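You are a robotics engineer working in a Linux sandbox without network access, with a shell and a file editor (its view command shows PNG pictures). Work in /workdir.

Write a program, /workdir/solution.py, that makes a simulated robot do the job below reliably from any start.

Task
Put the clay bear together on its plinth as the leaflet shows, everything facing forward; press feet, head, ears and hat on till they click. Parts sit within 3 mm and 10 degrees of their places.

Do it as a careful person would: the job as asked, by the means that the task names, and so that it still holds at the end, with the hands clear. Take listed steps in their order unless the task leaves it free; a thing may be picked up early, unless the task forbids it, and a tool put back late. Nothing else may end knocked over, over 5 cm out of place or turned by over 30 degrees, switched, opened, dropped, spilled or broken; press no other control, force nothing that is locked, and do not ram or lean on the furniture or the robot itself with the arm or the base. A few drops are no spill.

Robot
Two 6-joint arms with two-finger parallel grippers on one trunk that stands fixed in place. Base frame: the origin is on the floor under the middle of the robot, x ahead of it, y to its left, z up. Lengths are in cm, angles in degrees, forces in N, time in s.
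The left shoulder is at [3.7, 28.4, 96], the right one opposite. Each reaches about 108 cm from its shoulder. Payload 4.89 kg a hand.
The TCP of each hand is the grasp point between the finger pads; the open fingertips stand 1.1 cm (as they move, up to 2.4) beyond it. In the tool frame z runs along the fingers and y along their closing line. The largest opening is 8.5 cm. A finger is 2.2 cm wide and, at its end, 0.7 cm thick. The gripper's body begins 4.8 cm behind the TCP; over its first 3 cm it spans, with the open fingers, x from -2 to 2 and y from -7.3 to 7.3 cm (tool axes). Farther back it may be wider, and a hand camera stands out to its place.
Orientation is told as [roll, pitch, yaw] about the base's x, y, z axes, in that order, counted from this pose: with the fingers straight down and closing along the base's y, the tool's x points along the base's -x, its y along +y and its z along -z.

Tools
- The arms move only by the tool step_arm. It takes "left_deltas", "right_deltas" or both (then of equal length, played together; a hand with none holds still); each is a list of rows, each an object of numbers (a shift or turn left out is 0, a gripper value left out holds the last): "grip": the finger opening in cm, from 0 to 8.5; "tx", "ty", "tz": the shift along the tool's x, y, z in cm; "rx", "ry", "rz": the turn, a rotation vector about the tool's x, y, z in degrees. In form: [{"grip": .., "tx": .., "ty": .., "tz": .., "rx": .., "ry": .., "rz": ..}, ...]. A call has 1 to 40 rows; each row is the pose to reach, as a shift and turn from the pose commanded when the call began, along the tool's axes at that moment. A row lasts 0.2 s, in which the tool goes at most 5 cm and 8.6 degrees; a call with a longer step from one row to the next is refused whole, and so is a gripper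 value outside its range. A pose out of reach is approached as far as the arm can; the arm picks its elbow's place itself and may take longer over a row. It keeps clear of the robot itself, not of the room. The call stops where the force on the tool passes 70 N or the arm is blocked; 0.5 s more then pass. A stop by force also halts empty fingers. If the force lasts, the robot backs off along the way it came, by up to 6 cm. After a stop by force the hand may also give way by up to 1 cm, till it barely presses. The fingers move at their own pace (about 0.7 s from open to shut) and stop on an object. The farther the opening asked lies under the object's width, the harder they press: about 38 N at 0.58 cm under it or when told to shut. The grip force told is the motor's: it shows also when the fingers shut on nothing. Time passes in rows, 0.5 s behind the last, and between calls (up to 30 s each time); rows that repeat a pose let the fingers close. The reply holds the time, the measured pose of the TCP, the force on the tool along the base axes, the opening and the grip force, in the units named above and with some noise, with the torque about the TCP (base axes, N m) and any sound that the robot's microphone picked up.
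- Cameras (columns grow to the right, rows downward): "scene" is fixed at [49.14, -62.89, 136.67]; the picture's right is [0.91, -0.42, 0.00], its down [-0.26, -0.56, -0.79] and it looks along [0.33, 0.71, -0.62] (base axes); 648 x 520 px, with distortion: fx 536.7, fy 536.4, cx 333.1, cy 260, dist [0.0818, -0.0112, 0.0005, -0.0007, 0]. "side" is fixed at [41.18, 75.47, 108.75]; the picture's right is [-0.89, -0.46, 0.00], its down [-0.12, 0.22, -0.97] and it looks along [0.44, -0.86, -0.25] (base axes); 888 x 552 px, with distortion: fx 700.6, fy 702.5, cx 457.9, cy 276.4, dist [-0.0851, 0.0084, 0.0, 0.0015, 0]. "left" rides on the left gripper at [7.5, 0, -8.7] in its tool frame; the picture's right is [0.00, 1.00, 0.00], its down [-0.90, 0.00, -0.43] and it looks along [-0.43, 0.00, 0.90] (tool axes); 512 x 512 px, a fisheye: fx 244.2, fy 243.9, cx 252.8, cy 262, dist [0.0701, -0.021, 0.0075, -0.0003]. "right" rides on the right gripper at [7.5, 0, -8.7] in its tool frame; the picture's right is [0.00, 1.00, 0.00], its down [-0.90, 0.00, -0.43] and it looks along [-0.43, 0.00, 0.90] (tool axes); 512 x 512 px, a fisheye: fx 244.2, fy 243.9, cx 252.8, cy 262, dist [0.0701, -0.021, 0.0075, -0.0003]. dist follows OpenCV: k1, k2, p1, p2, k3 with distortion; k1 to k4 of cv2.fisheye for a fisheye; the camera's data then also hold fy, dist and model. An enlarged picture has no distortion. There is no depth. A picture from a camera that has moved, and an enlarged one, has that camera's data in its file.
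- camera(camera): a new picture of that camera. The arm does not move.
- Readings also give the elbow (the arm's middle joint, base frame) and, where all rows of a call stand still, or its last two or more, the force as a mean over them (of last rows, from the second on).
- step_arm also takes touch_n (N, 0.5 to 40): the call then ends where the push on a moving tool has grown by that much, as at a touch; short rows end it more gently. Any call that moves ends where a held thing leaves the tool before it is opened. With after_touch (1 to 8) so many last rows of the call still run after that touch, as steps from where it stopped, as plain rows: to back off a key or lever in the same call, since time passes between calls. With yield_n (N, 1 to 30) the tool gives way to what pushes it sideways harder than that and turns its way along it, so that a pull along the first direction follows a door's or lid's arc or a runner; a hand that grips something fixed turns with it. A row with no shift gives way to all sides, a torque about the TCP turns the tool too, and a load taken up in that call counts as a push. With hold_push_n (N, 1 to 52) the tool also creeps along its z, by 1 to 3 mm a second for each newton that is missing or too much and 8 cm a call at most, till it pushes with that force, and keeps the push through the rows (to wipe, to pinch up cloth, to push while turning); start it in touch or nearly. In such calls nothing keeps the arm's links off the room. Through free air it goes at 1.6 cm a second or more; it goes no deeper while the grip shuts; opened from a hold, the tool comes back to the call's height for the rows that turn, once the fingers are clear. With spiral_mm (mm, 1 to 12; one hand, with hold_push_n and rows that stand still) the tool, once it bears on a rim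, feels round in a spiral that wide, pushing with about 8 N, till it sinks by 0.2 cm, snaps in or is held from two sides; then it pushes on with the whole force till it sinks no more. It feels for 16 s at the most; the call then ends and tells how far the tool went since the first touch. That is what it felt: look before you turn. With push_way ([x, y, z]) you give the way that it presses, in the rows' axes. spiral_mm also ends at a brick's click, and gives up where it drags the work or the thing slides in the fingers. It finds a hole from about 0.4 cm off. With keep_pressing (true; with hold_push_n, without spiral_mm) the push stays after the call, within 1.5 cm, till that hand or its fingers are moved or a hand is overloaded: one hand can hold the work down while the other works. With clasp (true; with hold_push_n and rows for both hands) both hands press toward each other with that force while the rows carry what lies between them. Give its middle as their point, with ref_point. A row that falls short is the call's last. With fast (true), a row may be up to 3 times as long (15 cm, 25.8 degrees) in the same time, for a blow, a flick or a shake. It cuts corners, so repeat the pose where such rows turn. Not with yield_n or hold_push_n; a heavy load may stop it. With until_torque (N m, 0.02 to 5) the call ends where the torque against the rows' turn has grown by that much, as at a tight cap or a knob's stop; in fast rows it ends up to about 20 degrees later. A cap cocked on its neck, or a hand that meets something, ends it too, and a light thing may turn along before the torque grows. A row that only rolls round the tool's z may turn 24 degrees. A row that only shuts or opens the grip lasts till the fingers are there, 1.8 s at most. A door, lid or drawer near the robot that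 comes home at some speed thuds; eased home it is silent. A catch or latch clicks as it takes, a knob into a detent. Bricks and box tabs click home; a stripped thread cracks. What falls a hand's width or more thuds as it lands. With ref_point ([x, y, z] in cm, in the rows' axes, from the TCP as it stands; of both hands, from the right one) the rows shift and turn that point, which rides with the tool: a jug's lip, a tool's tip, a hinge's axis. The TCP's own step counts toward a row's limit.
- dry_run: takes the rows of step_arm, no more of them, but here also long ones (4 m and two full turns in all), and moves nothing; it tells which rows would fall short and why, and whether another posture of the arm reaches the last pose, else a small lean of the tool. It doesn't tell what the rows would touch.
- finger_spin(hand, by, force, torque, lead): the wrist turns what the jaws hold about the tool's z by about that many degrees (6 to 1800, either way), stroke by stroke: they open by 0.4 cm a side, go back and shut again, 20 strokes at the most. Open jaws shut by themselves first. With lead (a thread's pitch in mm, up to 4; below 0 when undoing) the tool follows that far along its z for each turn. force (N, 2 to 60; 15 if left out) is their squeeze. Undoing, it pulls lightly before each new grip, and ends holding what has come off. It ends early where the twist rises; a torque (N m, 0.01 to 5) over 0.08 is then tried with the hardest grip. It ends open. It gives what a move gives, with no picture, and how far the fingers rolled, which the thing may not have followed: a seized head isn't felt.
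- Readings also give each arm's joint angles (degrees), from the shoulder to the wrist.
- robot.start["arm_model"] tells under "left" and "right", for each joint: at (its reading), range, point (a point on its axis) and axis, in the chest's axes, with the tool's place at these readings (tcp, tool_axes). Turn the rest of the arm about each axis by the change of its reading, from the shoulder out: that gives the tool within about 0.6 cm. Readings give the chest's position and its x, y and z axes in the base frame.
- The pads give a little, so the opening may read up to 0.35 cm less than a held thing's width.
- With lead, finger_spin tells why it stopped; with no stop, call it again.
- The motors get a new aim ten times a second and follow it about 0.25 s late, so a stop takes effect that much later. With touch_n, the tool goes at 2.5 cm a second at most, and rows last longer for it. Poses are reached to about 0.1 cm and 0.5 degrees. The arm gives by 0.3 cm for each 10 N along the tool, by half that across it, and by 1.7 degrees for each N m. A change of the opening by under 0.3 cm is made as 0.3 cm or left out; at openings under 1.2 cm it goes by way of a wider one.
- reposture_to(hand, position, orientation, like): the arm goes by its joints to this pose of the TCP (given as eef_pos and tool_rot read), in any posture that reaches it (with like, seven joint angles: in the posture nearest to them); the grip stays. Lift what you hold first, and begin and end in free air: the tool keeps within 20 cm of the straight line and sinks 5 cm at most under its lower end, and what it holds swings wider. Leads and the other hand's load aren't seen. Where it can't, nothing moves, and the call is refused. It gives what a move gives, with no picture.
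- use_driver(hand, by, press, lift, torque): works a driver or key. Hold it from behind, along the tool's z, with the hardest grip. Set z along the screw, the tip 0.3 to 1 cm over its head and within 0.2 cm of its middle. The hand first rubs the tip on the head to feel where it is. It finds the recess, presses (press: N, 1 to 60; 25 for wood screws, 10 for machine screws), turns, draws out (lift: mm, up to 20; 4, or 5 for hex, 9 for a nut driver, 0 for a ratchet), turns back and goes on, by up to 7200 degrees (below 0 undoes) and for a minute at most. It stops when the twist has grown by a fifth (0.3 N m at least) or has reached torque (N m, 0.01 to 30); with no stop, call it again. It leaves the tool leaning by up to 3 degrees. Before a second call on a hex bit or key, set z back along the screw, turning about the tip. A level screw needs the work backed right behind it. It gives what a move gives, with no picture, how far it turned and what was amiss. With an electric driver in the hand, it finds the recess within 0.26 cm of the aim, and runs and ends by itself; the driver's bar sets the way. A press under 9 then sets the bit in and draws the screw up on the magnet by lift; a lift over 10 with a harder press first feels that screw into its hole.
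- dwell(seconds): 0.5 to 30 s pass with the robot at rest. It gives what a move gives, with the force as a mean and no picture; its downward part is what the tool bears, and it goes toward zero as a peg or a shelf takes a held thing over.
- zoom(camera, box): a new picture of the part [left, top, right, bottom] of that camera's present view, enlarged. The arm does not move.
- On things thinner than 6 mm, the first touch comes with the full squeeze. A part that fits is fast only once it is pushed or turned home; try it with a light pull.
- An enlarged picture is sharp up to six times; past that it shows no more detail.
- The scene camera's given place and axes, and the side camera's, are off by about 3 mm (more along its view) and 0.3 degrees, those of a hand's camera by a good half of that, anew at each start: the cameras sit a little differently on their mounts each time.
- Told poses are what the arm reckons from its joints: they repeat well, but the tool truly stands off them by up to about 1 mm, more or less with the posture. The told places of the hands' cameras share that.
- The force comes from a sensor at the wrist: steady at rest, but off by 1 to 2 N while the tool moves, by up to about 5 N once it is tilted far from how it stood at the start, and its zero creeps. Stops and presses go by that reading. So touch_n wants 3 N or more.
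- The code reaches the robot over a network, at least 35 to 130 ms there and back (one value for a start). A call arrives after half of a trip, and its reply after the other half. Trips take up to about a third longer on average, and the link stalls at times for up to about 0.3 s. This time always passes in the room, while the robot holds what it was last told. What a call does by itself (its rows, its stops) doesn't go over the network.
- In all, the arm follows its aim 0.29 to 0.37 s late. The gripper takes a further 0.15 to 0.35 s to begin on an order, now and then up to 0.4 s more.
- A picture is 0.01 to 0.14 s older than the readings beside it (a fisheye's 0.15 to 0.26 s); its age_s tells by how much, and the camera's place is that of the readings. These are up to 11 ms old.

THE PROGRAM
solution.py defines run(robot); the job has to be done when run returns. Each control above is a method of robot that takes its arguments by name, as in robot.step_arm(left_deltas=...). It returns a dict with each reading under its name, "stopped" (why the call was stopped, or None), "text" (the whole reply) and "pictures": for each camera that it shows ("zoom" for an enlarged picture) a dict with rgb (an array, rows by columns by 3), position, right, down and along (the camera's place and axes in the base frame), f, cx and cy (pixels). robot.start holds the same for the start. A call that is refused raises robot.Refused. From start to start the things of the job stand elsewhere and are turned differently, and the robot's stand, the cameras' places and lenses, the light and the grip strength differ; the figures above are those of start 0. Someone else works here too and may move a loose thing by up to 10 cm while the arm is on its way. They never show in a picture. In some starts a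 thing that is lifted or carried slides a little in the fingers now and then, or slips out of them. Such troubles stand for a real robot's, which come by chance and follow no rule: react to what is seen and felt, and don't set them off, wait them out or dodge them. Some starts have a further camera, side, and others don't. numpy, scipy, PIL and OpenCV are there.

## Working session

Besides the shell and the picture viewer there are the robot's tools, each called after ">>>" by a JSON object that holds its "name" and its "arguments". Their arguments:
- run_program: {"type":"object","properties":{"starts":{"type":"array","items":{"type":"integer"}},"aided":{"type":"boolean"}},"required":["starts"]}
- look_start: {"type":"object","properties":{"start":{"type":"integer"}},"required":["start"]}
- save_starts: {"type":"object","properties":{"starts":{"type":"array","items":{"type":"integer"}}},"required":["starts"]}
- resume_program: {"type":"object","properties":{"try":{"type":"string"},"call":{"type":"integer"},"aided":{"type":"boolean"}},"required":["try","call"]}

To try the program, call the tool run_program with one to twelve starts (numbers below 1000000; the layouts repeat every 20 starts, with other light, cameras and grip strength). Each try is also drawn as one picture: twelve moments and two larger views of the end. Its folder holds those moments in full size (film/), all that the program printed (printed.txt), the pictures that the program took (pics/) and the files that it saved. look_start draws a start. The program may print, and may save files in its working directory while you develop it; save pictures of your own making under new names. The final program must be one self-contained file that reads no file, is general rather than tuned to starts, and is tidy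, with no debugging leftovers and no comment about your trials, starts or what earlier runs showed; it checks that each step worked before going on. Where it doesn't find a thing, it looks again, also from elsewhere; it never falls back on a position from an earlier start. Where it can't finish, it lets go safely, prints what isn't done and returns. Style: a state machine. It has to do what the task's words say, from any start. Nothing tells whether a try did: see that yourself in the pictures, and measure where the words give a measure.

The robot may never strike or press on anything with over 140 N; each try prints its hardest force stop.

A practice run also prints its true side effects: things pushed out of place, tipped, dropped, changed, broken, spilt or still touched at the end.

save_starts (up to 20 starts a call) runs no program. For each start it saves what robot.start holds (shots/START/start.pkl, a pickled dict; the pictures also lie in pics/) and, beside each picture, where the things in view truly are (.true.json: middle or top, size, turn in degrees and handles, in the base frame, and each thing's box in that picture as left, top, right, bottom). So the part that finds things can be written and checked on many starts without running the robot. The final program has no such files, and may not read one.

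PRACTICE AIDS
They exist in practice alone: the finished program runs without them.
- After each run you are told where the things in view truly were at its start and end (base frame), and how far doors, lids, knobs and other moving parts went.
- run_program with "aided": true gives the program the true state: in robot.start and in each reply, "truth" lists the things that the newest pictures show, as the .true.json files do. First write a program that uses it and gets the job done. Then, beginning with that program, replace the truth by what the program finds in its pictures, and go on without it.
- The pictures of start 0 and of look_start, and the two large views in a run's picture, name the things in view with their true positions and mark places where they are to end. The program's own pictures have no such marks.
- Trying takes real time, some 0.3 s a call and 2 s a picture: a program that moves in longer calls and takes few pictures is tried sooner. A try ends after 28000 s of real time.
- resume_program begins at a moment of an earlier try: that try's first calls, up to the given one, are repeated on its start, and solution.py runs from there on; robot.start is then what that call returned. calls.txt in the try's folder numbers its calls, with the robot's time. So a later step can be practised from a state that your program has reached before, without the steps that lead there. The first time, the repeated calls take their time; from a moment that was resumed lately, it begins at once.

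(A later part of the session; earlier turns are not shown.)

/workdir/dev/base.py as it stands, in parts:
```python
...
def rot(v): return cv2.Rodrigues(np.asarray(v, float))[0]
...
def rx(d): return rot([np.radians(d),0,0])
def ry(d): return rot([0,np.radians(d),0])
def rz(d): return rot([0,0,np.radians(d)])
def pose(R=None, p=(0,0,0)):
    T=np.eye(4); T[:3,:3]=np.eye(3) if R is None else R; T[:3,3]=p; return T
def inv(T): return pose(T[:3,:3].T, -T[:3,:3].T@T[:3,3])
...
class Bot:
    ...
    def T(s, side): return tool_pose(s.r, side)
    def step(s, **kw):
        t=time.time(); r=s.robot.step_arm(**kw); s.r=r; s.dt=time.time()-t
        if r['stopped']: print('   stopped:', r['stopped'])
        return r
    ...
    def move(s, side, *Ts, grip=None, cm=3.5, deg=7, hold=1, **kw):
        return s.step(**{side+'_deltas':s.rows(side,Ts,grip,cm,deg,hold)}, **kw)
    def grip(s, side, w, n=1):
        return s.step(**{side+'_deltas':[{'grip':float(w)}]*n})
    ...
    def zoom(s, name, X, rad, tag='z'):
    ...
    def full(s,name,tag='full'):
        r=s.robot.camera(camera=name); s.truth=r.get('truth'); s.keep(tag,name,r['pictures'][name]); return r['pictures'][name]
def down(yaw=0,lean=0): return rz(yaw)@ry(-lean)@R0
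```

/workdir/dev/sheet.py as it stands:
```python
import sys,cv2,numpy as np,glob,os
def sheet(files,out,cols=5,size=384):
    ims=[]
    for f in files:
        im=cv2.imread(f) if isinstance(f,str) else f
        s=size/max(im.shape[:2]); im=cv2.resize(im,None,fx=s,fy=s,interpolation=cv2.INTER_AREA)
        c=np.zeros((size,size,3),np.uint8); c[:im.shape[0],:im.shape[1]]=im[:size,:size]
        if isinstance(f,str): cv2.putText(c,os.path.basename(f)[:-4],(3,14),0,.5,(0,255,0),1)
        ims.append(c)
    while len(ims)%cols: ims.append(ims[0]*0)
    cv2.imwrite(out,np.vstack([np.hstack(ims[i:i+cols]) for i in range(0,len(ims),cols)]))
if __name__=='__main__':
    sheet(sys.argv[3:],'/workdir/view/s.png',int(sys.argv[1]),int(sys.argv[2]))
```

View /workdir/view/s.png

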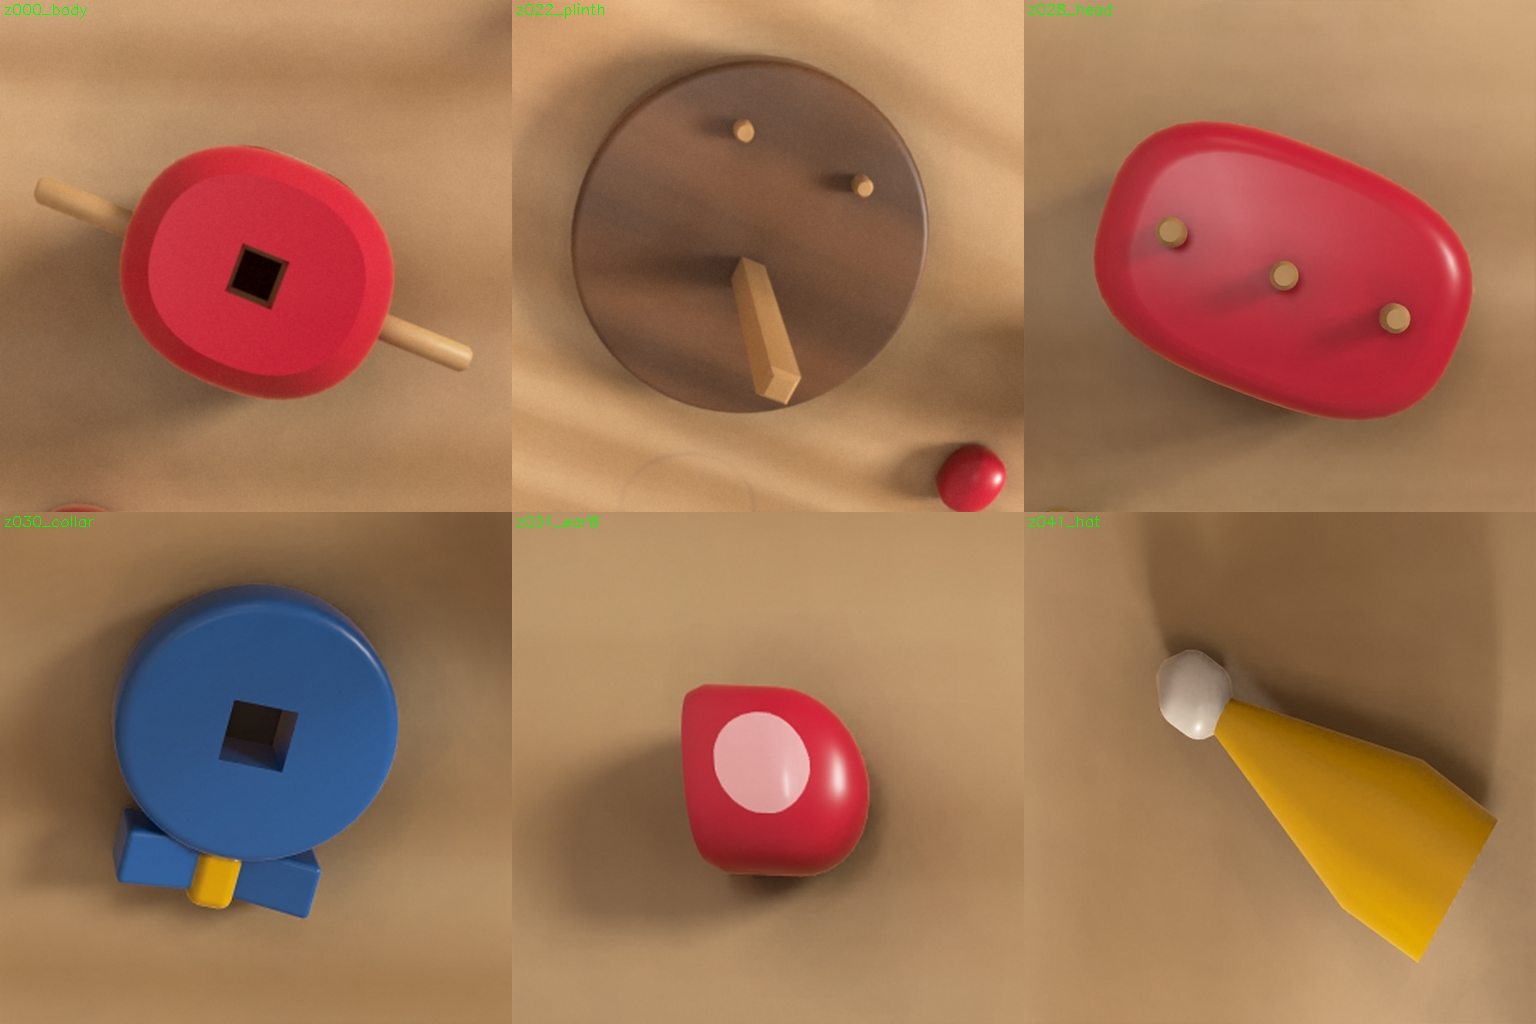

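```bash
cd /workdir; cat > dev/shapefit.py <<'E'
import sys; sys.path.insert(0,'/workdir/dev')
from base import *
from scipy.optimize import least_squares
from scipy.spatial import ConvexHull
from scipy.ndimage import gaussian_filter1d
def ring(a,b,n,k):
    t=np.arange(k)*2*np.pi/k; c,s=np.cos(t),np.sin(t); r=(abs(c)**n+abs(s)**n)**(-1/n); return np.c_[a*r*c,b*r*s]
def loft(a,b,n,prof,k=48,at=(0,0,0)):
    r=ring(a,b,n,k); return np.vstack([np.c_[r*s,np.full(k,z)] for z,s in prof])+at
def box(c,h,yaw=0): return np.array([[x,y,z] for x in(-1,1) for y in(-1,1) for z in(-1,1)])*h@rz(yaw).T+c
def dome(H,z1,st,mu,z0,sb,ml):
    # upper cap from z1 to H ending at scale st, lower cap from z0 down to 0 ending at scale sb
    t=np.linspace(0,np.pi/2,11); P=lambda m:(np.sin(t)**(2/m),np.abs(np.cos(t))**(2/m))
    u,v=P(mu); up=np.c_[z1+(H-z1)*u, st+(1-st)*v]; u,v=P(ml); lo=np.c_[z0*(1-u), sb+(1-sb)*v][::-1]
    return np.vstack([lo,up])
def decal(a,b,n,prof,cx,cz,rx_,rz_,axis='y',sign=-1,k=24):
    t=np.arange(k)*2*np.pi/k; u=cx+rx_*np.cos(t); z=cz+rz_*np.sin(t); prof=np.array(prof); s=np.interp(z,prof[:,0],prof[:,1])
    if axis=='y': w=sign*(b*np.maximum(s**n-abs(u/a)**n,1e-4)**(1/n)+.015); return np.c_[u,w,z]
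    w=sign*(a*np.maximum(s**n-abs(u/b)**n,1e-4)**(1/n)+.015); return np.c_[w,u,z]
def sq(h,z):
    c=np.array([[-h,-h],[h,-h],[h,h],[-h,h]]); return np.array([[*(c[i]*(1-w)+c[(i+1)%4]*w),z] for i in range(4) for w in(0.0,.2,.4,.6,.8)])
def circ(r,z): return np.c_[ring(r,r,2,24),np.full(24,z)]
def peg(r,h,c,at): return loft(r,r,2,[(0,1),(h-c,1),(h,1-.7*c/r)],24,at)
def m_body(p):
    prof=[(0,p['sb']),(p['z0'],1),(p['z1'],1),(p['H'],p['st'])]; g=(p['a'],p['b'],p['n'],prof)
    S=[('red',loft(*g))]
    for s in(-1,1): S.append(('any',peg(p['dr'],p['dl']-2.7,.06,(0,0,2.7))@ry(90*s).T+(0,0,p['dz'])))
    return S,[('-red',decal(*g,0,p['cz'],p['rx'],p['rz']),(0,-1,0)),('-red',sq(p['hole'],p['H']),(0,0,1))]
def blob(p): return (p['a'],p['b'],p['n'],dome(p['H'],p['z1'],p['st'],p['mu'],p['z0'],p['sb'],p['ml']))
def m_foot(p):
    g=blob(p); return [('red',loft(*g))],[('-red',decal(*g,0,p['cz'],p['rx'],p['rz']),(0,-1,0))]+[('-red',decal(*g,x,z,p['tr'],p['tr2'],k=12),(0,-1,.5)) for x,z in((-p['tx'],p['tz']),(0,p['tz2']),(p['tx'],p['tz']))]
def m_ear(p):
    g=blob(p); return [('red',loft(*g))],[('-red',decal(*g,0,p['cz'],p['rx'],p['rz']),(0,-1,0)),('-red',circ(p['hole'],0),(0,0,-1))]
def m_arm(p):
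    g=blob(p); return [('red',loft(*g))],[('-red',decal(*g,0,cz,a,b,'x',s),(s,0,0)) for s in(-1,1) for cz,a,b in((p['cz'],p['rx'],p['rz']),(p['hz'],p['hole'],p['hole']))]
def m_head(p):
    g=blob(p); S=[('red',loft(*g))]+[('-red',peg(p['pr'],p['ph'],p['pc'],(x*p['px'],0,p['H']))) for x in(-1,0,1)]
    return S,[('-red',decal(*g,s*x,z,a,b),(0,-1,0)) for s in(-1,1) for x,z,a,b in((p['ex'],p['ez'],p['ea'],p['eb']),(p['kx'],p['kz'],p['ka'],p['kb']))]
def m_hat(p):
    t=np.linspace(0,np.pi,9)
    return [('yellow',loft(p['r'],p['r'],2,[(0,1),(p['z1'],1),(p['H'],p['st'])],32)),('-yellow',loft(p['pr'],p['pr'],2,np.c_[p['pz']-p['pr']*np.cos(t),np.sin(t)+1e-3],16))],[('-yellow',circ(p['hole'],0),(0,0,-1))]
def m_collar(p):
    c=p['c']; S=[('blue',loft(p['r'],p['r'],2,[(0,1-c/p['r']),(c,1),(p['H']-c,1),(p['H'],1-c/p['r'])],64))]
    for s in(-1,1): S.append(('blue',box((s*p['bx'],-p['by'],p['bz']),(p['ba'],p['bb'],p['bc']),s*p['bw'])))
    S.append(('yellow',box((0,-p['ky'],p['bz']),(p['ka'],p['kb'],p['kc']))))
    return S,[('-blue',sq(p['hole'],p['H']),(0,0,1))]
def m_plinth(p):
    c=p['c']; r=p['r']; S=[('dark',loft(r,r,2,[(0,1-c/r),(c,1),(p['H']-c,1),(p['H'],1-c/r)],96))]
    S+=[('light',peg(p['pr'],p['ph'],p['pc'],(x*p['px'],-p['py'],p['H']))) for x in(-1,1)]
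    w=p['w']; S.append(('any',np.vstack([box((0,p['y'],(p['H']+p['top']-p['tc'])/2),(w,w,(p['top']-p['tc']-p['H'])/2)),box((0,p['y'],p['top']-.5),(w-.7*p['tc'],w-.7*p['tc'],.5))])))
    return S,[]
M={'body':(m_body,dict(a=2.7,b=2.4,n=2.4,H=5.6,z0=1.1,z1=4.5,sb=.75,st=.75,dr=.3,dl=4.8,dz=4.0,cz=2.6,rx=1.7,rz=1.8,hole=.5)),
'foot':(m_foot,dict(a=1.3,b=1.6,n=2.4,H=2.0,z1=.8,st=.02,mu=2.2,z0=.2,sb=.97,ml=2,cz=.65,rx=.5,rz=.36,tx=.55,tz=1.2,tz2=1.35,tr=.18,tr2=.18)),
'ear':(m_ear,dict(a=1.0,b=.65,n=2.4,H=2.0,z1=.9,st=.02,mu=2.2,z0=.2,sb=.98,ml=2,cz=1.0,rx=.52,rz=.55,hole=.3)),
'arm':(m_arm,dict(a=.7,b=1.15,n=2.6,H=3.9,z1=2.9,st=.02,mu=2.3,z0=.5,sb=.75,ml=2,cz=.9,rx=.55,rz=.55,hz=2.8,hole=.36)),
'head':(m_head,dict(a=3.5,b=2.3,n=3.2,H=4.6,z1=3.6,st=.75,mu=2,z0=1.0,sb=.7,ml=2,pr=.25,ph=.7,pc=.08,px=2.05,ex=1.3,ez=2.6,ea=.7,eb=.5,kx=2.05,kz=1.5,ka=.45,kb=.4)),
'hat':(m_hat,dict(r=.9,z1=.9,H=3.1,st=.2,pr=.38,pz=3.32,hole=.3)),
'collar':(m_collar,dict(r=2.1,H=.9,c=.08,bx=.8,by=2.45,bz=.45,ba=.6,bb=.4,bc=.42,bw=-12,ky=2.6,ka=.33,kb=.42,kc=.42,hole=.5)),
'plinth':(m_plinth,dict(r=6.4,H=1.6,c=.1,pr=.3,ph=.8,pc=.08,px=2.2,py=3.6,w=.45,y=1.0,top=10.3,tc=.2))}
OBJ={'body':('body',80.3,14.4,-111),'armA':('arm',72.7,25,-171),'footA':('foot',87.6,9.9,87),'footB':('foot',93.4,12,-166),'plinth':('plinth',81.8,-4,-90),'earA':('ear',70.9,-3.7,140),'earB':('ear',66.5,-28.4,178),'head':('head',75.5,-20,-110),'collar':('collar',88,-15.6,78),'hat':('hat',82.7,-25,-67)}
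def pose0(tag):
    k,x,y,yaw=OBJ[tag]; R=rz(yaw); c=np.array([x,y,73.5])
    if k=='ear': R=R@rx(-90); c=np.array([x,y,74.15])-R@(0,0,1.)
    if k=='hat': R=R@rx(-102); c=np.array([x,y,74.2])-R@(0,0,1.85)
    if k=='collar': c-=R@(0,-.45,0)
    return pose(R,c)
def chans(rgb):
    f=cv2.GaussianBlur(rgb.astype(np.float32),(0,0),.8)/255; f=f/np.array([1,.77,.52],np.float32)
    r,g,b=f[...,0],f[...,1],f[...,2]
    return {'red':r-g,'blue':(b-r)*.5,'yellow':g-b,'light':(r+g)/2,'dark':-(r+g)/2,'any':(r+g)/2}
def cam(v,x):  # x: 6 mount error + 3 view offset
    C=pose(np.array([v['right'],v['down'],v['along']]).T,v['position']+x[6:9])@pose(rot(x[:3]),x[3:6]); return C
def proj(v,C,X):
    c=(X-C[:3,3])@C[:3,:3]; return c[:,:2]/c[:,2:]*v['f']+(v['cx'],v['cy'])
def hidden(eq,X,eye):
    d=eye-X; a=X@eq[:,:3].T+eq[:,3]+.02; b=d@eq[:,:3].T
    with np.errstate(divide='ignore',invalid='ignore'): t=-a/b
    return (np.where(b<0,t,0).max(1).clip(0)<np.where(b>0,t,1).min(1).clip(max=1))
def corr(v,C,T,S,L,rng):
    eye=(inv(T)@C)[:3,3]; E=[ConvexHull(s).equations for _,s in S]; out=[]
    feats=[(c,P,None) for c,P in S]+L
    for fi,(c,P,nrm) in enumerate(feats):
        uv=proj(v,C,P@T[:3,:3].T+T[:3,3])
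        if nrm is None: h=cv2.convexHull(uv.astype(np.float32),returnPoints=False)[:,0]
        else:
            d=eye-P.mean(0)
            if d@nrm/np.linalg.norm(d)/np.linalg.norm(nrm)<.3: continue
            h=np.arange(len(P))
        a=uv[h]; e=np.roll(a,-1,0)-a; l=np.hypot(*e.T)+1e-9; cum=np.r_[0,np.cumsum(l)]
        s=np.arange(2,cum[-1],5.); k=np.searchsorted(cum,s)-1; w=((s-cum[k])/l[k])[:,None]
        i,j=h[k],np.roll(h,-1)[k]; X=P[i]*(1-w)+P[j]*w; q=proj(v,C,X@T[:3,:3].T+T[:3,3])
        n=np.c_[e[k,1],-e[k,0]]/l[k,None]; n*=np.sign(((q-a.mean(0))*n).sum())
        ok=np.ones(len(s),bool)
        for m,eq in enumerate(E):
            if m!=fi: ok&=~hidden(eq,X,eye)
        r=min(rng,max(3,.35*np.sqrt(cv2.contourArea(a.astype(np.float32))))); t=np.arange(-r-2,r+2.01,.5)
        pts=(q[:,None]+t[None,:,None]*n[:,None]).astype(np.float32)
        pr=cv2.remap(v['ch'][c.strip('-')],pts[...,0],pts[...,1],cv2.INTER_LINEAR,borderMode=cv2.BORDER_REPLICATE)
        g=-gaussian_filter1d(pr,2,axis=1,order=1)*2*(-1 if c[0]=='-' else 1)
        if c=='any': g=abs(g)
        b=g[:,4:-4].argmax(1)+4; I=np.arange(len(b)); y0,y1,y2=g[I,b-1],g[I,b],g[I,b+1]
        off=t[b]+.5*np.clip(.5*(y0-y2)/(y0-2*y1+y2-1e-9),-1,1)
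        ok&=(y1>(.012 if c in('any','dark','light') else .02))&(y1>=y0)&(y1>=y2)&(q>6).all(1)&(q<505).all(1)
        out.append((fi,i[ok],j[ok],w[ok],(q+off[:,None]*n)[ok],n[ok]))
    return out
def fit(views,kinds,camx=None,fix=(),iters=(25,15,8,5,4,3)):
    tags=sorted({v['tag'] for v in views}); names=[(k,n) for k in kinds for n in M[k][1] if (k,n) not in fix]
    p0=np.array([M[k][1][n] for k,n in names],float); ns=len(p0); nt=len(tags)
    x=np.r_[p0,np.zeros(6*nt+6+3*len(views))]; x0=x.copy()
    sig=np.r_[np.maximum(abs(p0)*.15,.1),np.tile([.004,.004,.05,.2,.2,.03],nt),[.003]*3,[.17]*3,[.03]*(3*len(views))]
    for i,t in enumerate(tags):
        if t=='hat' or t[:3]=='ear': sig[ns+6*i:ns+6*i+2]=.03; sig[ns+6*i+5]=.1
    def unpack(x):
        P={k:dict(M[k][1]) for k in kinds}
        for (k,n),val in zip(names,x): P[k][n]=val
        Ts={}
        for i,t in enumerate(tags):
            d=x[ns+6*i:ns+6*i+6]; T=pose0(t); Ts[t]=pose(rot(d[:3])@T[:3,:3],T[:3,3]+d[3:])
        c=x[ns+6*nt:]; return P,{k:M[k][0](P[k]) for k in kinds},Ts,[cam(v,np.r_[c[:6],c[6+3*i:9+3*i]]) for i,v in enumerate(views)]
    for it,rng in enumerate(iters):
        P,mod,Ts,Cs=unpack(x); K=[corr(v,C,Ts[v['tag']],*mod[OBJ[v['tag']][0]],rng) for v,C in zip(views,Cs)]
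        def res(x):
            P,mod,Ts,Cs=unpack(x); out=[]
            for v,C,ks in zip(views,Cs,K):
                S,L=mod[OBJ[v['tag']][0]]; F=[s[1] for s in S+L]; T=Ts[v['tag']]
                for fi,i,j,w,q,n in ks: out.append(((proj(v,C,(F[fi][i]*(1-w)+F[fi][j]*w)@T[:3,:3].T+T[:3,3])-q)*n).sum(1))
            return np.concatenate(out)
        for _ in range(2):
            r=res(x); J=np.array([(res(x+np.eye(len(x))[i]*1e-4)-r)/1e-4 for i in range(len(x))]).T
            sc=max(.7,rng/5); W=1/(1+(r/sc)**2)/(sc*2)**2
            x=x-np.linalg.solve(J.T@(J*W[:,None])+np.diag(sig**-2.)*(20 if it==0 else 1),J.T@(W*r)+(x-x0)/sig**2)
            for i,(k,n) in enumerate(names):
                if n in('st','sb'): x[i]=np.clip(x[i],.01,1)
    print('median px',np.median(abs(r)),'cam',np.round(x[ns+6*nt:ns+6*nt+6],4))
    P,mod,Ts,Cs=unpack(x)
    for k in kinds: print(k,{a:round(float(b),3) for a,b in P[k].items()})
    for i,t in enumerate(tags): print(t,np.round(x[ns+6*i:ns+6*i+6],3))
    ims=[]
    for v,C,ks in zip(views,Cs,K):
        im=cv2.resize(v['rgb'][:,:,::-1],None,fx=2,fy=2); S,L=mod[OBJ[v['tag']][0]]; T=Ts[v['tag']]; F=[s[1] for s in S+L]
        for fi,i,j,w,q,n in ks:
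            u=proj(v,C,(F[fi][i]*(1-w)+F[fi][j]*w)@T[:3,:3].T+T[:3,3]); e=((u-q)*n).sum(1)
            for a,ee in zip(u,e): cv2.circle(im,tuple(int(round(c*2+.5)) for c in a),2,(0,255,0) if abs(ee)<1 else (255,255,0),-1)
        ims.append(im)
    return ims
def load(d):
    V=pickle.load(open(d+'/log.pkl','rb'))
    for v in V:
        v['rgb']=cv2.imread(d+'/'+v['file'])[:,:,::-1].copy(); v['ch']=chans(v['rgb'])
    return V
if __name__=='__main__':
    from sheet import sheet
    V=load('/workdir/runs/004_start0'); side=sys.argv[1]
    V=[v for v in V if v['cam']==side]; kinds=sorted({OBJ[v['tag']][0] for v in V})
    ims=fit(V,kinds,fix=[('foot','st'),('ear','st'),('arm','st'),('head','H'),('body','H'),('collar','H'),('plinth','top')]); sheet(ims,'/workdir/view/s.png',7 if side=='left' else 5,280 if side=='left' else 380)
E
time python3 dev/shapefit.py left
```

```text
median px 0.2802944437547049 cam [-0.0021  0.0012 -0.0017  0.0353 -0.1892  0.2199]
arm {'a': 0.68, 'b': 1.111, 'n': 2.923, 'H': 3.937, 'z1': 2.321, 'st': 0.02, 'mu': 2.975, 'z0': 0.274, 'sb': 0.641, 'ml': 1.857, 'cz': 0.964, 'rx': 0.588, 'rz': 0.578, 'hz': 2.868, 'hole': 0.332}
body {'a': 2.75, 'b': 2.371, 'n': 2.293, 'H': 5.6, 'z0': 0.942, 'z1': 4.591, 'sb': 0.752, 'st': 0.756, 'dr': 0.273, 'dl': 4.737, 'dz': 4.107, 'cz': 2.574, 'rx': 1.994, 'rz': 2.067, 'hole': 0.476}
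ear {'a': 0.953, 'b': 0.654, 'n': 2.795, 'H': 1.821, 'z1': 1.504, 'st': 0.02, 'mu': 3.05, 'z0': 0.241, 'sb': 0.916, 'ml': 1.913, 'cz': 0.811, 'rx': 0.537, 'rz': 0.547, 'hole': 0.3}
foot {'a': 1.285, 'b': 1.57, 'n': 2.39, 'H': 1.998, 'z1': 0.973, 'st': 0.02, 'mu': 2.126, 'z0': 0.229, 'sb': 0.85, 'ml': 1.586, 'cz': 0.621, 'rx': 0.498, 'rz': 0.36, 'tx': 0.534, 'tz': 1.172, 'tz2': 1.319, 'tr': 0.18, 'tr2': 0.189}
plinth {'r': 6.313, 'H': 1.897, 'c': 0.159, 'pr': 0.282, 'ph': 0.741, 'pc': 0.102, 'px': 2.18, 'py': 3.874, 'w': 0.45, 'y': 0.407, 'top': 10.3, 'tc': 0.128}
armA [-0.     0.002 -0.005  0.15  -0.011  0.008]
body [-0.     0.001 -0.003  0.027  0.062 -0.001]
earA [-0.01   0.024  0.009  0.044 -0.116  0.063]
footA [ 0.001  0.001 -0.001 -0.003  0.065 -0.003]
footB [ 0.002  0.     0.003 -0.038  0.107  0.001]
plinth [ 0.001 -0.001 -0.001  0.092  0.047 -0.02 ]
real	0m11.345s
user	0m12.168s
sys	0m0.445s
```

View /workdir/view/s.png

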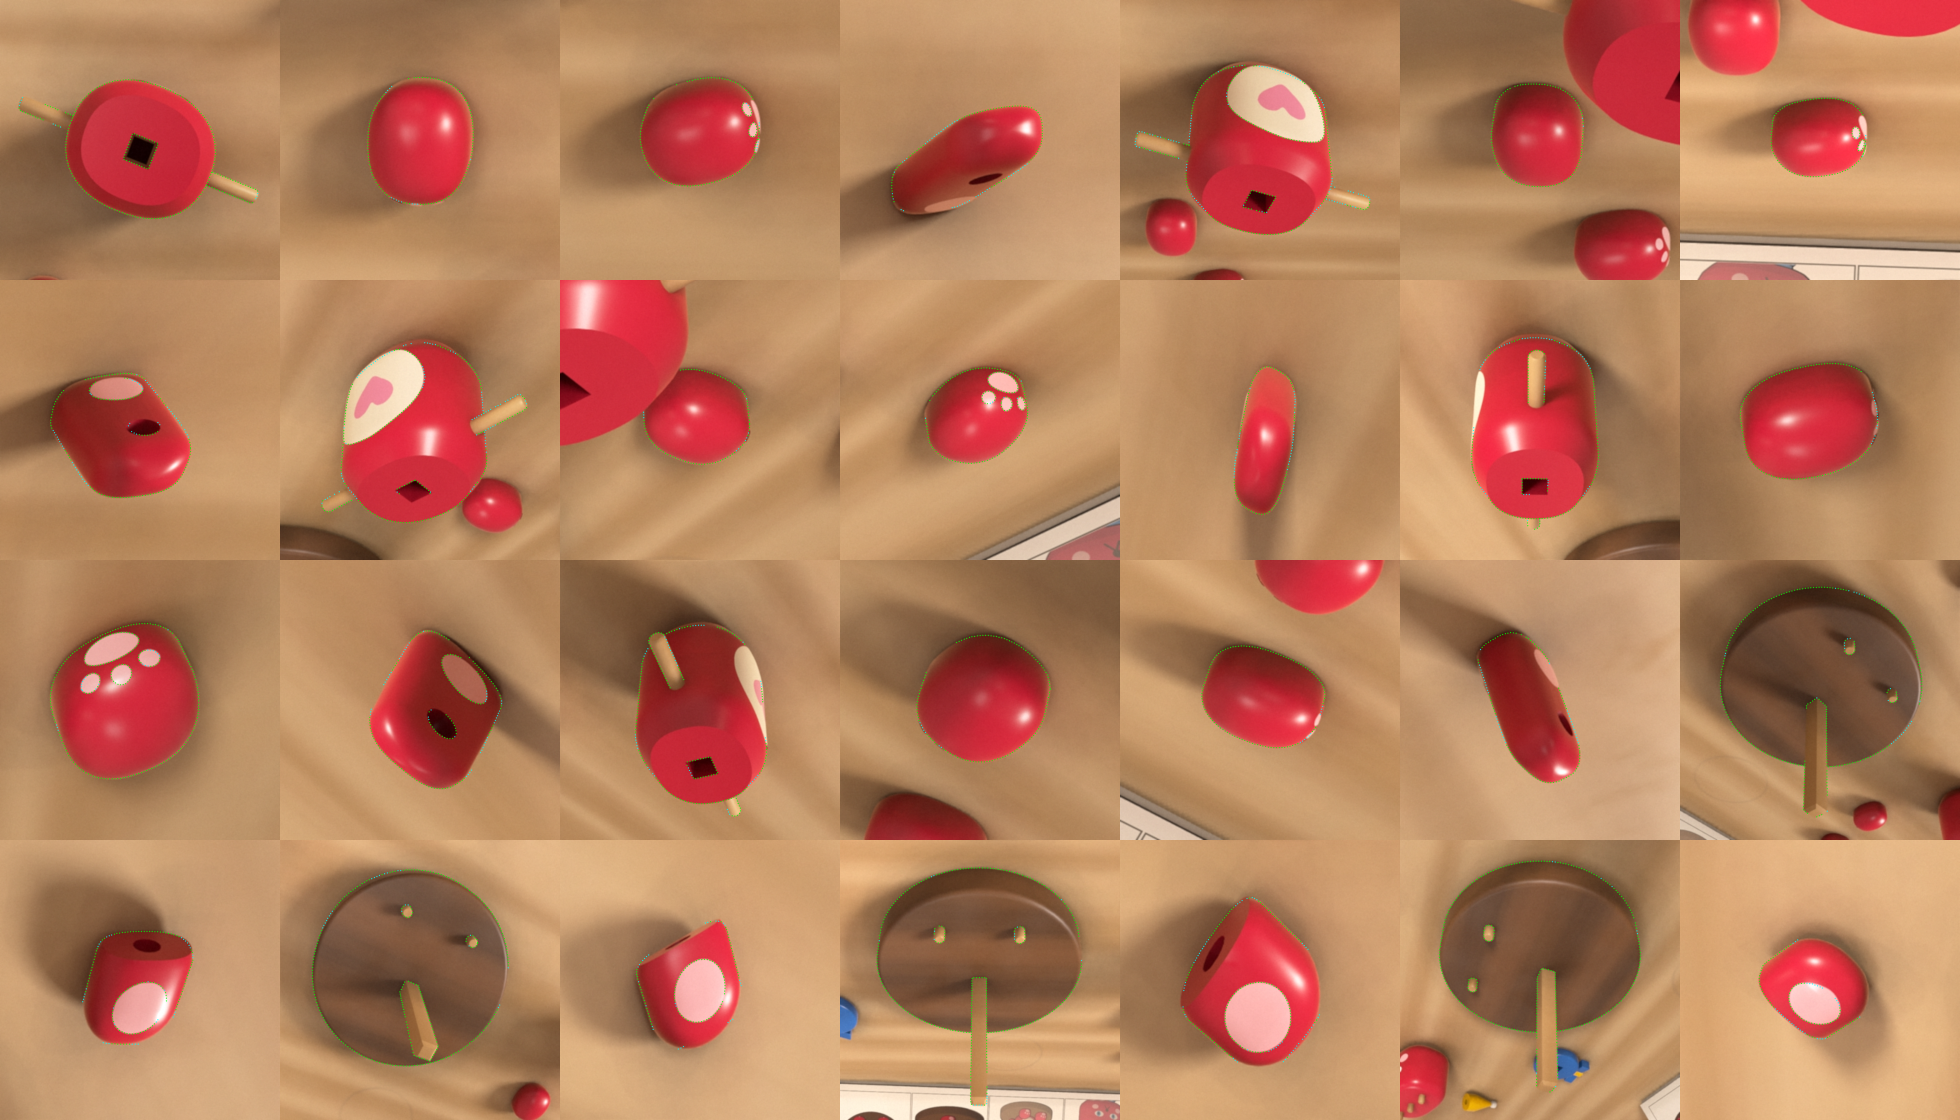

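```bash
cd /workdir; cat > dev/shapefit2.py <<'E'
import shapefit as sf, json
from shapefit import *
from sheet import sheet
OBJ['earA']=('ear',70.9,-3.7,140+180); OBJ['earB']=('ear',66.5,-28.4,178+180); OBJ['hat']=('hat',82.7,-25,-105); OBJ['armB']=('arm',91.6,31.2,45)
def m_body(p):
    prof=[(0,p['sb']),(p['z0'],p['s0']),(p['zm'],p['sm']),(p['z1'],p['s1']),(p['H'],p['st'])]; g=(p['a'],p['b'],p['n'],prof)
    S=[('red',loft(*g))]
    for s in(-1,1): S.append(('any',peg(p['dr'],p['dl']-2.7,.06,(0,0,2.7))@ry(90*s).T+(0,0,p['dz'])))
    return S,[('-red',decal(*g,0,p['cz'],p['rx'],p['rz']),(0,-1,0)),('-red',sq(p['hole'],p['H']),(0,0,1))]
M['body']=(m_body,dict(M['body'][1],s0=1,s1=1,sm=1,zm=2.8,a=2.78,n=2.3,rx=2.0,rz=2.08,dz=4.1,z1=4.6,z0=1.0))
M['plinth'][1].update(H=1.8,py=3.9,y=.4); M['arm'][1].update(n=2.9,z1=2.6,mu=2.6)
V=load('/workdir/runs/004_start0')
def extra(i,tags,cam):
    v=json.load(open(f'/workdir/runs/003_start0/pics/{i:03d}_zoom.json')); v={k:np.array(x) if isinstance(x,list) else x for k,x in v.items()}
    v['rgb']=cv2.imread(f'/workdir/runs/003_start0/pics/{i:03d}_zoom.png')[:,:,::-1].copy(); v['ch']=chans(v['rgb'])
    return [dict(v,tag=t,cam=cam) for t in tags]
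V+=extra(5,['body','footB'],'side')+extra(6,['plinth','head','earA'],'side')+extra(7,['armA'],'side')+extra(9,['head','hat','collar'],'scene')+extra(10,['body','plinth','earA'],'scene')
fix=[('foot',n) for n in('st','a','b','H')]+[('ear',n) for n in('st','a','b')]+[('arm',n) for n in('st',)]+[('head',n) for n in('a','b')]+[('body',n) for n in('H','b','dl','sm','zm')]+[('collar','H'),('collar','r'),('plinth','r'),('hat','r')]
CAMS=['left','right','side','scene']
def fit(views,kinds,fix=(),iters=(25,20,15,8,5,4,3,3)):
    tags=sorted({v['tag'] for v in views}); names=[(k,n) for k in kinds for n in M[k][1] if (k,n) not in fix]
    p0=np.array([M[k][1][n] for k,n in names],float); ns=len(p0); nt=len(tags)
    x=np.r_[p0,np.zeros(6*nt+24+3*len(views))]; x0=x.copy()
    sig=np.r_[np.maximum(abs(p0)*.15,.1),np.tile([.002,.002,.02,.05,.05,.01],nt),np.tile([.003]*3+[.17]*3,2),np.tile([.005]*3+[.3]*3,2),[.04]*(3*len(views))]
    for i,t in enumerate(tags):
        if t=='hat' or t[:3]=='ear': sig[ns+6*i:ns+6*i+3]=.1; sig[ns+6*i+3:ns+6*i+6]=.15
    def unpack(x):
        P={k:dict(M[k][1]) for k in kinds}
        for (k,n),val in zip(names,x): P[k][n]=val
        Ts={}
        for i,t in enumerate(tags):
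            d=x[ns+6*i:ns+6*i+6]; T=pose0(t); Ts[t]=pose(rot(d[:3])@T[:3,:3],T[:3,3]+d[3:])
        c=x[ns+6*nt:]; return P,{k:M[k][0](P[k]) for k in kinds},Ts,[cam(v,np.r_[c[6*CAMS.index(v['cam']):][:6],c[24+3*i:27+3*i]]) for i,v in enumerate(views)]
    for it,rng in enumerate(iters):
        P,mod,Ts,Cs=unpack(x); K=[corr(v,C,Ts[v['tag']],*mod[OBJ[v['tag']][0]],rng) for v,C in zip(views,Cs)]
        def res(x):
            P,mod,Ts,Cs=unpack(x); out=[]
            for v,C,ks in zip(views,Cs,K):
                S,L=mod[OBJ[v['tag']][0]]; F=[s[1] for s in S+L]; T=Ts[v['tag']]
                for fi,i,j,w,q,n in ks: out.append(((proj(v,C,(F[fi][i]*(1-w)+F[fi][j]*w)@T[:3,:3].T+T[:3,3])-q)*n).sum(1))
            return np.concatenate(out)
        r=res(x); J=np.array([(res(x+np.eye(len(x))[i]*1e-4)-r)/1e-4 for i in range(len(x))]).T
        dx=0*x; pw=sig**-2.
        if it<2: pw=pw.copy(); pw[:ns]*=300
        for _ in range(6):
            sc=max(.7,rng/5); W=1/(1+((r+J@dx)/sc)**2)/(sc*2)**2
            dx=-np.linalg.solve(J.T@(J*W[:,None])+np.diag(pw),J.T@(W*r)+(x-x0)*pw)
        x=x+dx
        for i,(k,n) in enumerate(names):
            if n in('st','sb'): x[i]=np.clip(x[i],.01,1)
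    print('median px',np.median(abs(r)),'cam\n',np.round(x[ns+6*nt:ns+6*nt+24],4).reshape(4,6))
    print('view offsets rms',x[ns+6*nt+24:].reshape(-1,3).std(0))
    P,mod,Ts,Cs=unpack(x)
    for k in kinds: print(k,{a:round(float(b),3) for a,b in P[k].items()})
    for i,t in enumerate(tags): print(t,np.round(x[ns+6*i:ns+6*i+6],3), np.round(Ts[t][:3,2],3),round(Ts[t][2,3],3))
    ims=[]
    for v,C,ks in zip(views,Cs,K):
        im=cv2.resize(v['rgb'][:,:,::-1],None,fx=2,fy=2); S,L=mod[OBJ[v['tag']][0]]; T=Ts[v['tag']]; F=[s[1] for s in S+L]; U=[]; E=[]
        for fi,i,j,w,q,n in ks:
            u=proj(v,C,(F[fi][i]*(1-w)+F[fi][j]*w)@T[:3,:3].T+T[:3,3]); e=((u-q)*n).sum(1); U.append(u); E.append(e)
            for a,ee in zip(u,e): cv2.circle(im,tuple(int(round(c*2+.5)) for c in a),2,(0,255,0) if abs(ee)<1 else (255,255,255) if ee>0 else (255,0,0),-1)
        U=np.vstack(U); lo=np.maximum(U.min(0)*2-20,0).astype(int); hi=(U.max(0)*2+20).astype(int); im=im[lo[1]:hi[1],lo[0]:hi[0]].copy()
        ims.append((v['tag'],im,np.median(abs(np.concatenate(E)))))
    return ims
if __name__=='__main__':
    ims=fit(V,sorted({OBJ[v['tag']][0] for v in V}),fix)
    for t in sorted({i[0] for i in ims}): print(t,[round(float(i[2]),2) for i in ims if i[0]==t])
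    pickle.dump(ims,open('/tmp/ims.pkl','wb'))
    sheet([i[1] for i in sorted(ims,key=lambda i:i[0]) if i[0] in('body','head','hat','collar','earB','armA')],'/workdir/view/s.png',8,240)
E
sed -i 's/&(q<505).all(1)/\&(q<np.array(v["rgb"].shape[1::-1])-7).all(1)/' dev/shapefit.py; cd dev; time python3 shapefit2.py
```

```text
median px 0.2648083566626853 cam
 [[-2.400e-03  7.000e-04 -1.400e-03  3.670e-02 -1.335e-01 -9.890e-02]
 [-3.700e-03  1.000e-03 -4.000e-04 -1.465e-01 -4.870e-02 -2.020e-01]
 [ 3.200e-03 -3.000e-04  3.000e-03 -1.371e-01 -5.050e-02 -3.120e-01]
 [-3.400e-03 -4.000e-04 -8.000e-04 -4.410e-02  9.410e-02 -6.298e-01]]
view offsets rms [0.02651546 0.02820588 0.02849918]
arm {'a': 0.69, 'b': 1.129, 'n': 2.93, 'H': 3.932, 'z1': 2.035, 'st': 0.02, 'mu': 3.346, 'z0': 0.252, 'sb': 0.663, 'ml': 1.973, 'cz': 0.947, 'rx': 0.595, 'rz': 0.584, 'hz': 2.87, 'hole': 0.338}
body {'a': 2.794, 'b': 2.4, 'n': 2.32, 'H': 5.6, 'z0': 0.986, 'z1': 4.635, 'sb': 0.827, 'st': 0.757, 'dr': 0.279, 'dl': 4.8, 'dz': 4.099, 'cz': 2.553, 'rx': 2.016, 'rz': 2.069, 'hole': 0.482, 's0': 1.003, 's1': 0.993, 'sm': 1.0, 'zm': 2.8}
collar {'r': 2.1, 'H': 0.9, 'c': 0.132, 'bx': 0.932, 'by': 2.33, 'bz': 0.451, 'ba': 0.567, 'bb': 0.403, 'bc': 0.382, 'bw': -5.384, 'ky': 2.559, 'ka': 0.313, 'kb': 0.393, 'kc': 0.25, 'hole': 0.486}
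ear {'a': 1.0, 'b': 0.65, 'n': 2.406, 'H': 2.015, 'z1': 0.984, 'st': 0.02, 'mu': 2.071, 'z0': 0.385, 'sb': 0.887, 'ml': 1.467, 'cz': 0.96, 'rx': 0.541, 'rz': 0.559, 'hole': 0.283}
foot {'a': 1.3, 'b': 1.6, 'n': 2.381, 'H': 2.0, 'z1': 0.949, 'st': 0.02, 'mu': 2.122, 'z0': 0.211, 'sb': 0.886, 'ml': 1.5, 'cz': 0.611, 'rx': 0.504, 'rz': 0.364, 'tx': 0.54, 'tz': 1.165, 'tz2': 1.315, 'tr': 0.182, 'tr2': 0.189}
hat {'r': 0.9, 'z1': 1.03, 'H': 3.054, 'st': 0.195, 'pr': 0.418, 'pz': 3.299, 'hole': 0.279}
head {'a': 3.5, 'b': 2.3, 'n': 2.805, 'H': 4.601, 'z1': 3.759, 'st': 0.764, 'mu': 2.084, 'z0': 1.217, 'sb': 0.635, 'ml': 1.972, 'pr': 0.253, 'ph': 0.684, 'pc': 0.087, 'px': 2.104, 'ex': 1.311, 'ez': 2.751, 'ea': 0.745, 'eb': 0.468, 'kx': 2.024, 'kz': 1.612, 'ka': 0.487, 'kb': 0.387}
plinth {'r': 6.4, 'H': 1.895, 'c': 0.162, 'pr': 0.284, 'ph': 0.724, 'pc': 0.081, 'px': 2.211, 'py': 3.922, 'w': 0.455, 'y': 0.403, 'top': 10.461, 'tc': 0.204}
armA [-0.001  0.001 -0.002  0.05   0.116  0.   ] [0.001 0.001 1.   ] 73.5
body [ 0.001  0.    -0.004  0.016  0.071  0.01 ] [ 0.    -0.001  1.   ] 73.51
collar [ 0.001  0.    -0.    -0.037 -0.096 -0.003] [ 0.    -0.001  1.   ] 73.497
earA [0.    0.013 0.015 0.061 0.054 0.03 ] [ 0.631  0.775 -0.008] 74.18
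earB [-0.011  0.003  0.007 -0.047 -0.197 -0.01 ] [ 0.028  1.    -0.011] 74.14
footA [ 0.     0.001 -0.002  0.067  0.001 -0.001] [ 0.001 -0.     1.   ] 73.499
footB [ 0.002  0.     0.003  0.103  0.056 -0.001] [ 0.    -0.002  1.   ] 73.499
hat [ 0.062 -0.016 -0.007 -0.079 -0.124  0.069] [ 0.947 -0.247 -0.208] 74.654
head [ 0.001  0.001 -0.005 -0.033 -0.106  0.003] [ 0.001 -0.001  1.   ] 73.503
plinth [ 0.001  0.    -0.002  0.057  0.027 -0.017] [ 0.    -0.001  1.   ] 73.483
armA [0.59, 0.43, 0.56, 0.31, 0.54, 0.67]
body [0.19, 0.47, 0.42, 0.41, 0.42, 0.33, 0.17]
collar [0.23, 0.35, 0.31, 0.34, 0.36, 0.26]
earA [0.48, 0.53, 0.22, 0.44, 0.35, 0.28]
earB [0.34, 0.52, 0.41, 0.58, 0.49]
footA [0.37, 0.21, 0.2, 0.36, 0.24]
footB [0.21, 0.22, 0.26, 0.29, 0.34, 0.23]
hat [0.29, 0.77, 0.32, 0.23, 0.55, 0.22]
head [0.12, 0.14, 0.2, 0.2, 0.12, 0.18, 0.15]
plinth [0.23, 0.2, 0.2, 0.18, 0.18, 0.17]
real	0m31.877s
user	0m34.711s
sys	0m0.652s
```

View /workdir/view/s.png

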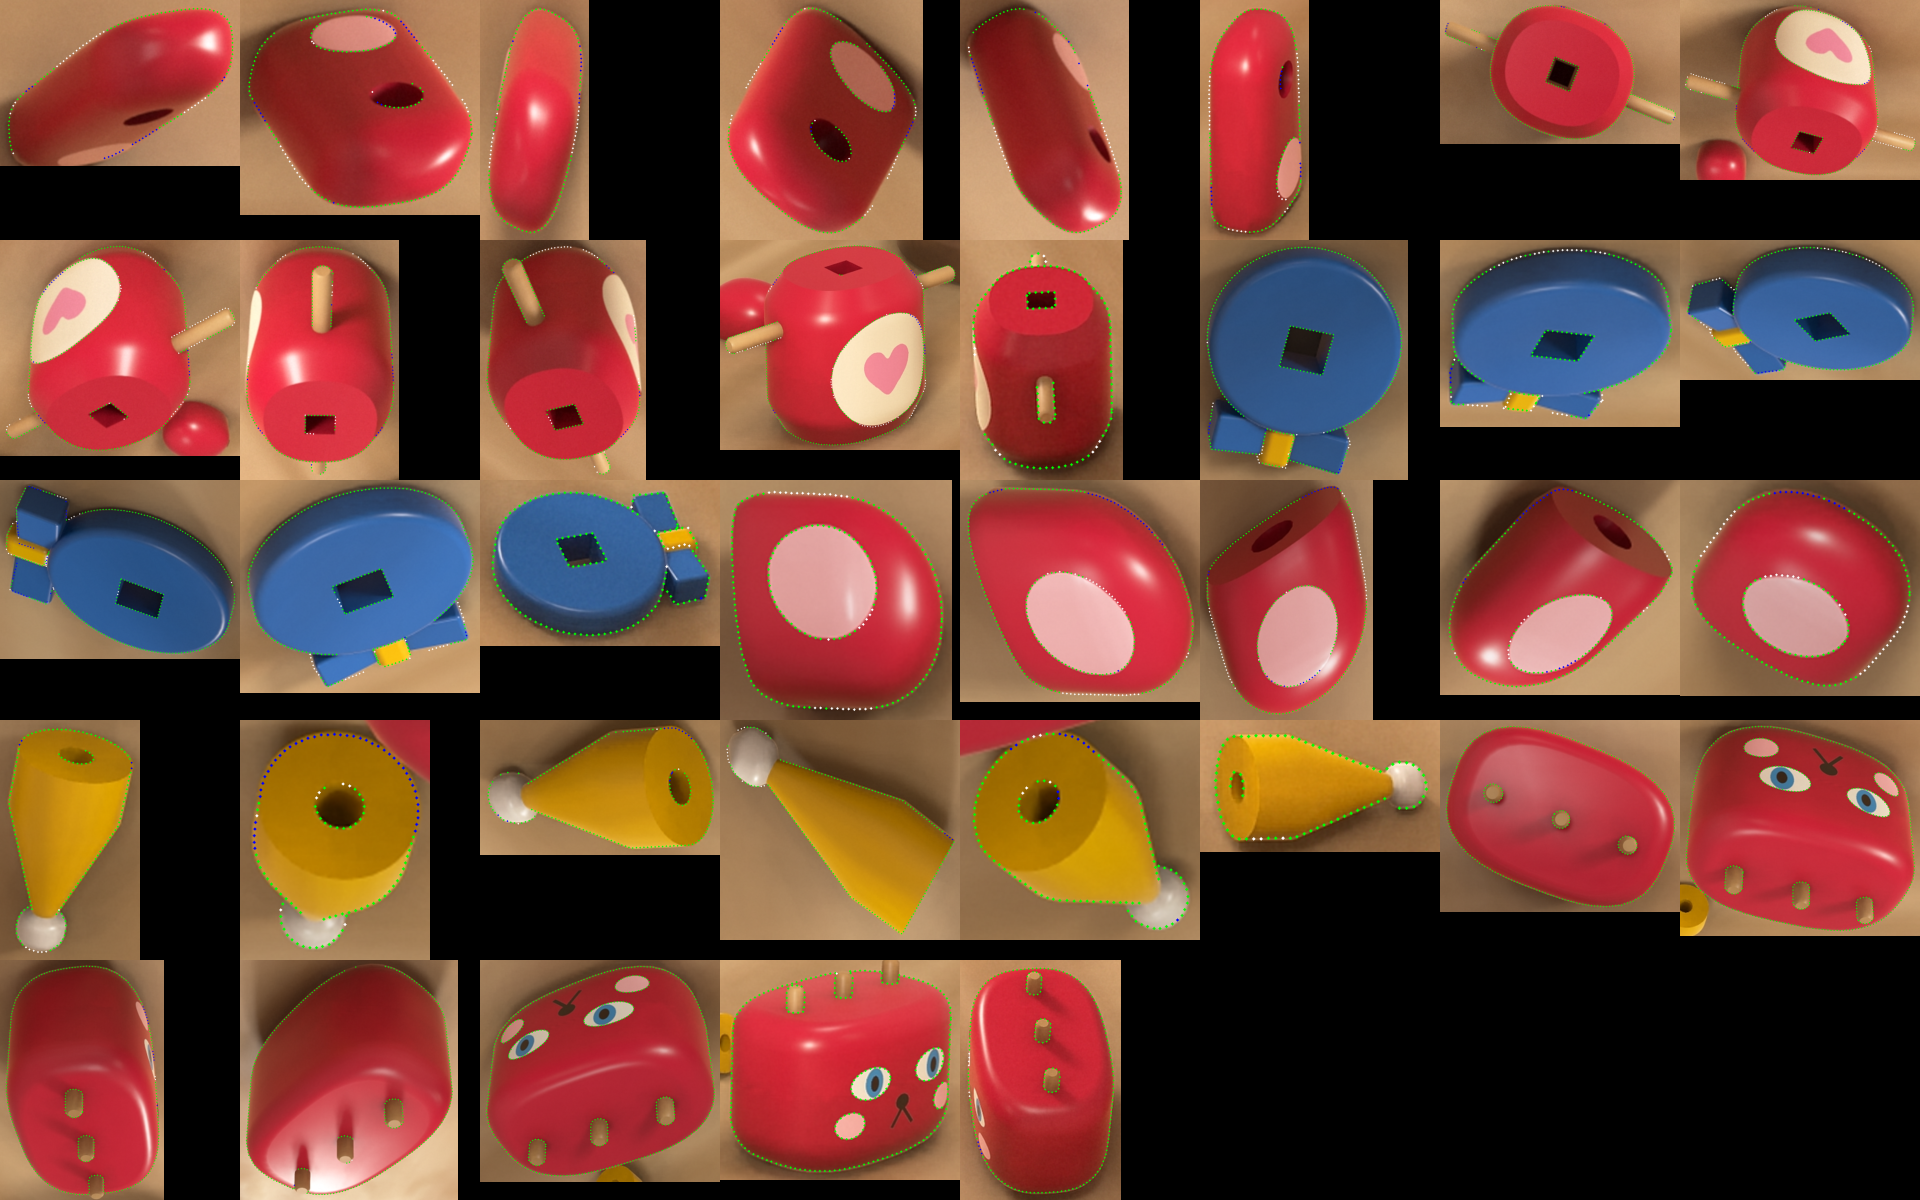

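```bash
cd /workdir; cat > dev/e2.py <<'E'
def run(robot):
    b=Bot(robot)
    s=b.cams['side']; P=s['position']+48*np.array([s['along'][0],s['along'][1],0])/np.hypot(*s['along'][:2]); P[2]=s['position'][2]-9
    az=np.degrees(np.arctan2(s['along'][1],s['along'][0]))
    b.move('right',pose(down(0),(50,-45,105)))
    b.move('left',pose(down(az),P))
    b.zoom('side',P+(0,0,8),12,'front85')
    for w in (6,4,2,0):
        r=b.grip('left',w); print(w,r['left_width'],r['left_finger_force'],r['t'])
        b.zoom('side',P+(0,0,3),7.5,f'front{w}')
        if w in(2,): b.full('left'); b.zoom('left',P-(0,0,1),4,'own')
    b.grip('left',2)
    b.move('left',pose(down(az+90),P))
    b.zoom('side',P+(0,0,8),12,'side2')
    b.zoom('side',P+(0,0,2),6,'side2')
    b.move('left',pose(down(az+90),P-(0,0,18)))
    b.full('side')
    # feel the table with the closed fingers
    for w in (2,5,0):
        b.move('left',pose(down(0),(68,14,82)),grip=w)
        b.move('left',pose(down(0),(68,14,76.5)))
        r=b.move('left',pose(down(0),(68,14,74.5)),cm=.1,touch_n=3)
        print(w,r['left_width'],r['left_eef_pos'],r['left_tool_rot'],r['left_wrist_force'],r['t'],r['stopped'])
        r=b.step(left_deltas=[{}]*3); print(r['left_eef_pos'],r['left_wrist_force'],r['t'])
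        r=b.step(left_deltas=[{'tz':-.1}]*3); print(r['left_eef_pos'],r['left_wrist_force'],r['t'])
    print(r['text'])
    b.move('left',pose(down(0),(68,14,90)))
E
cat dev/base.py dev/e2.py > solution.py
```

```text
(no output)
```

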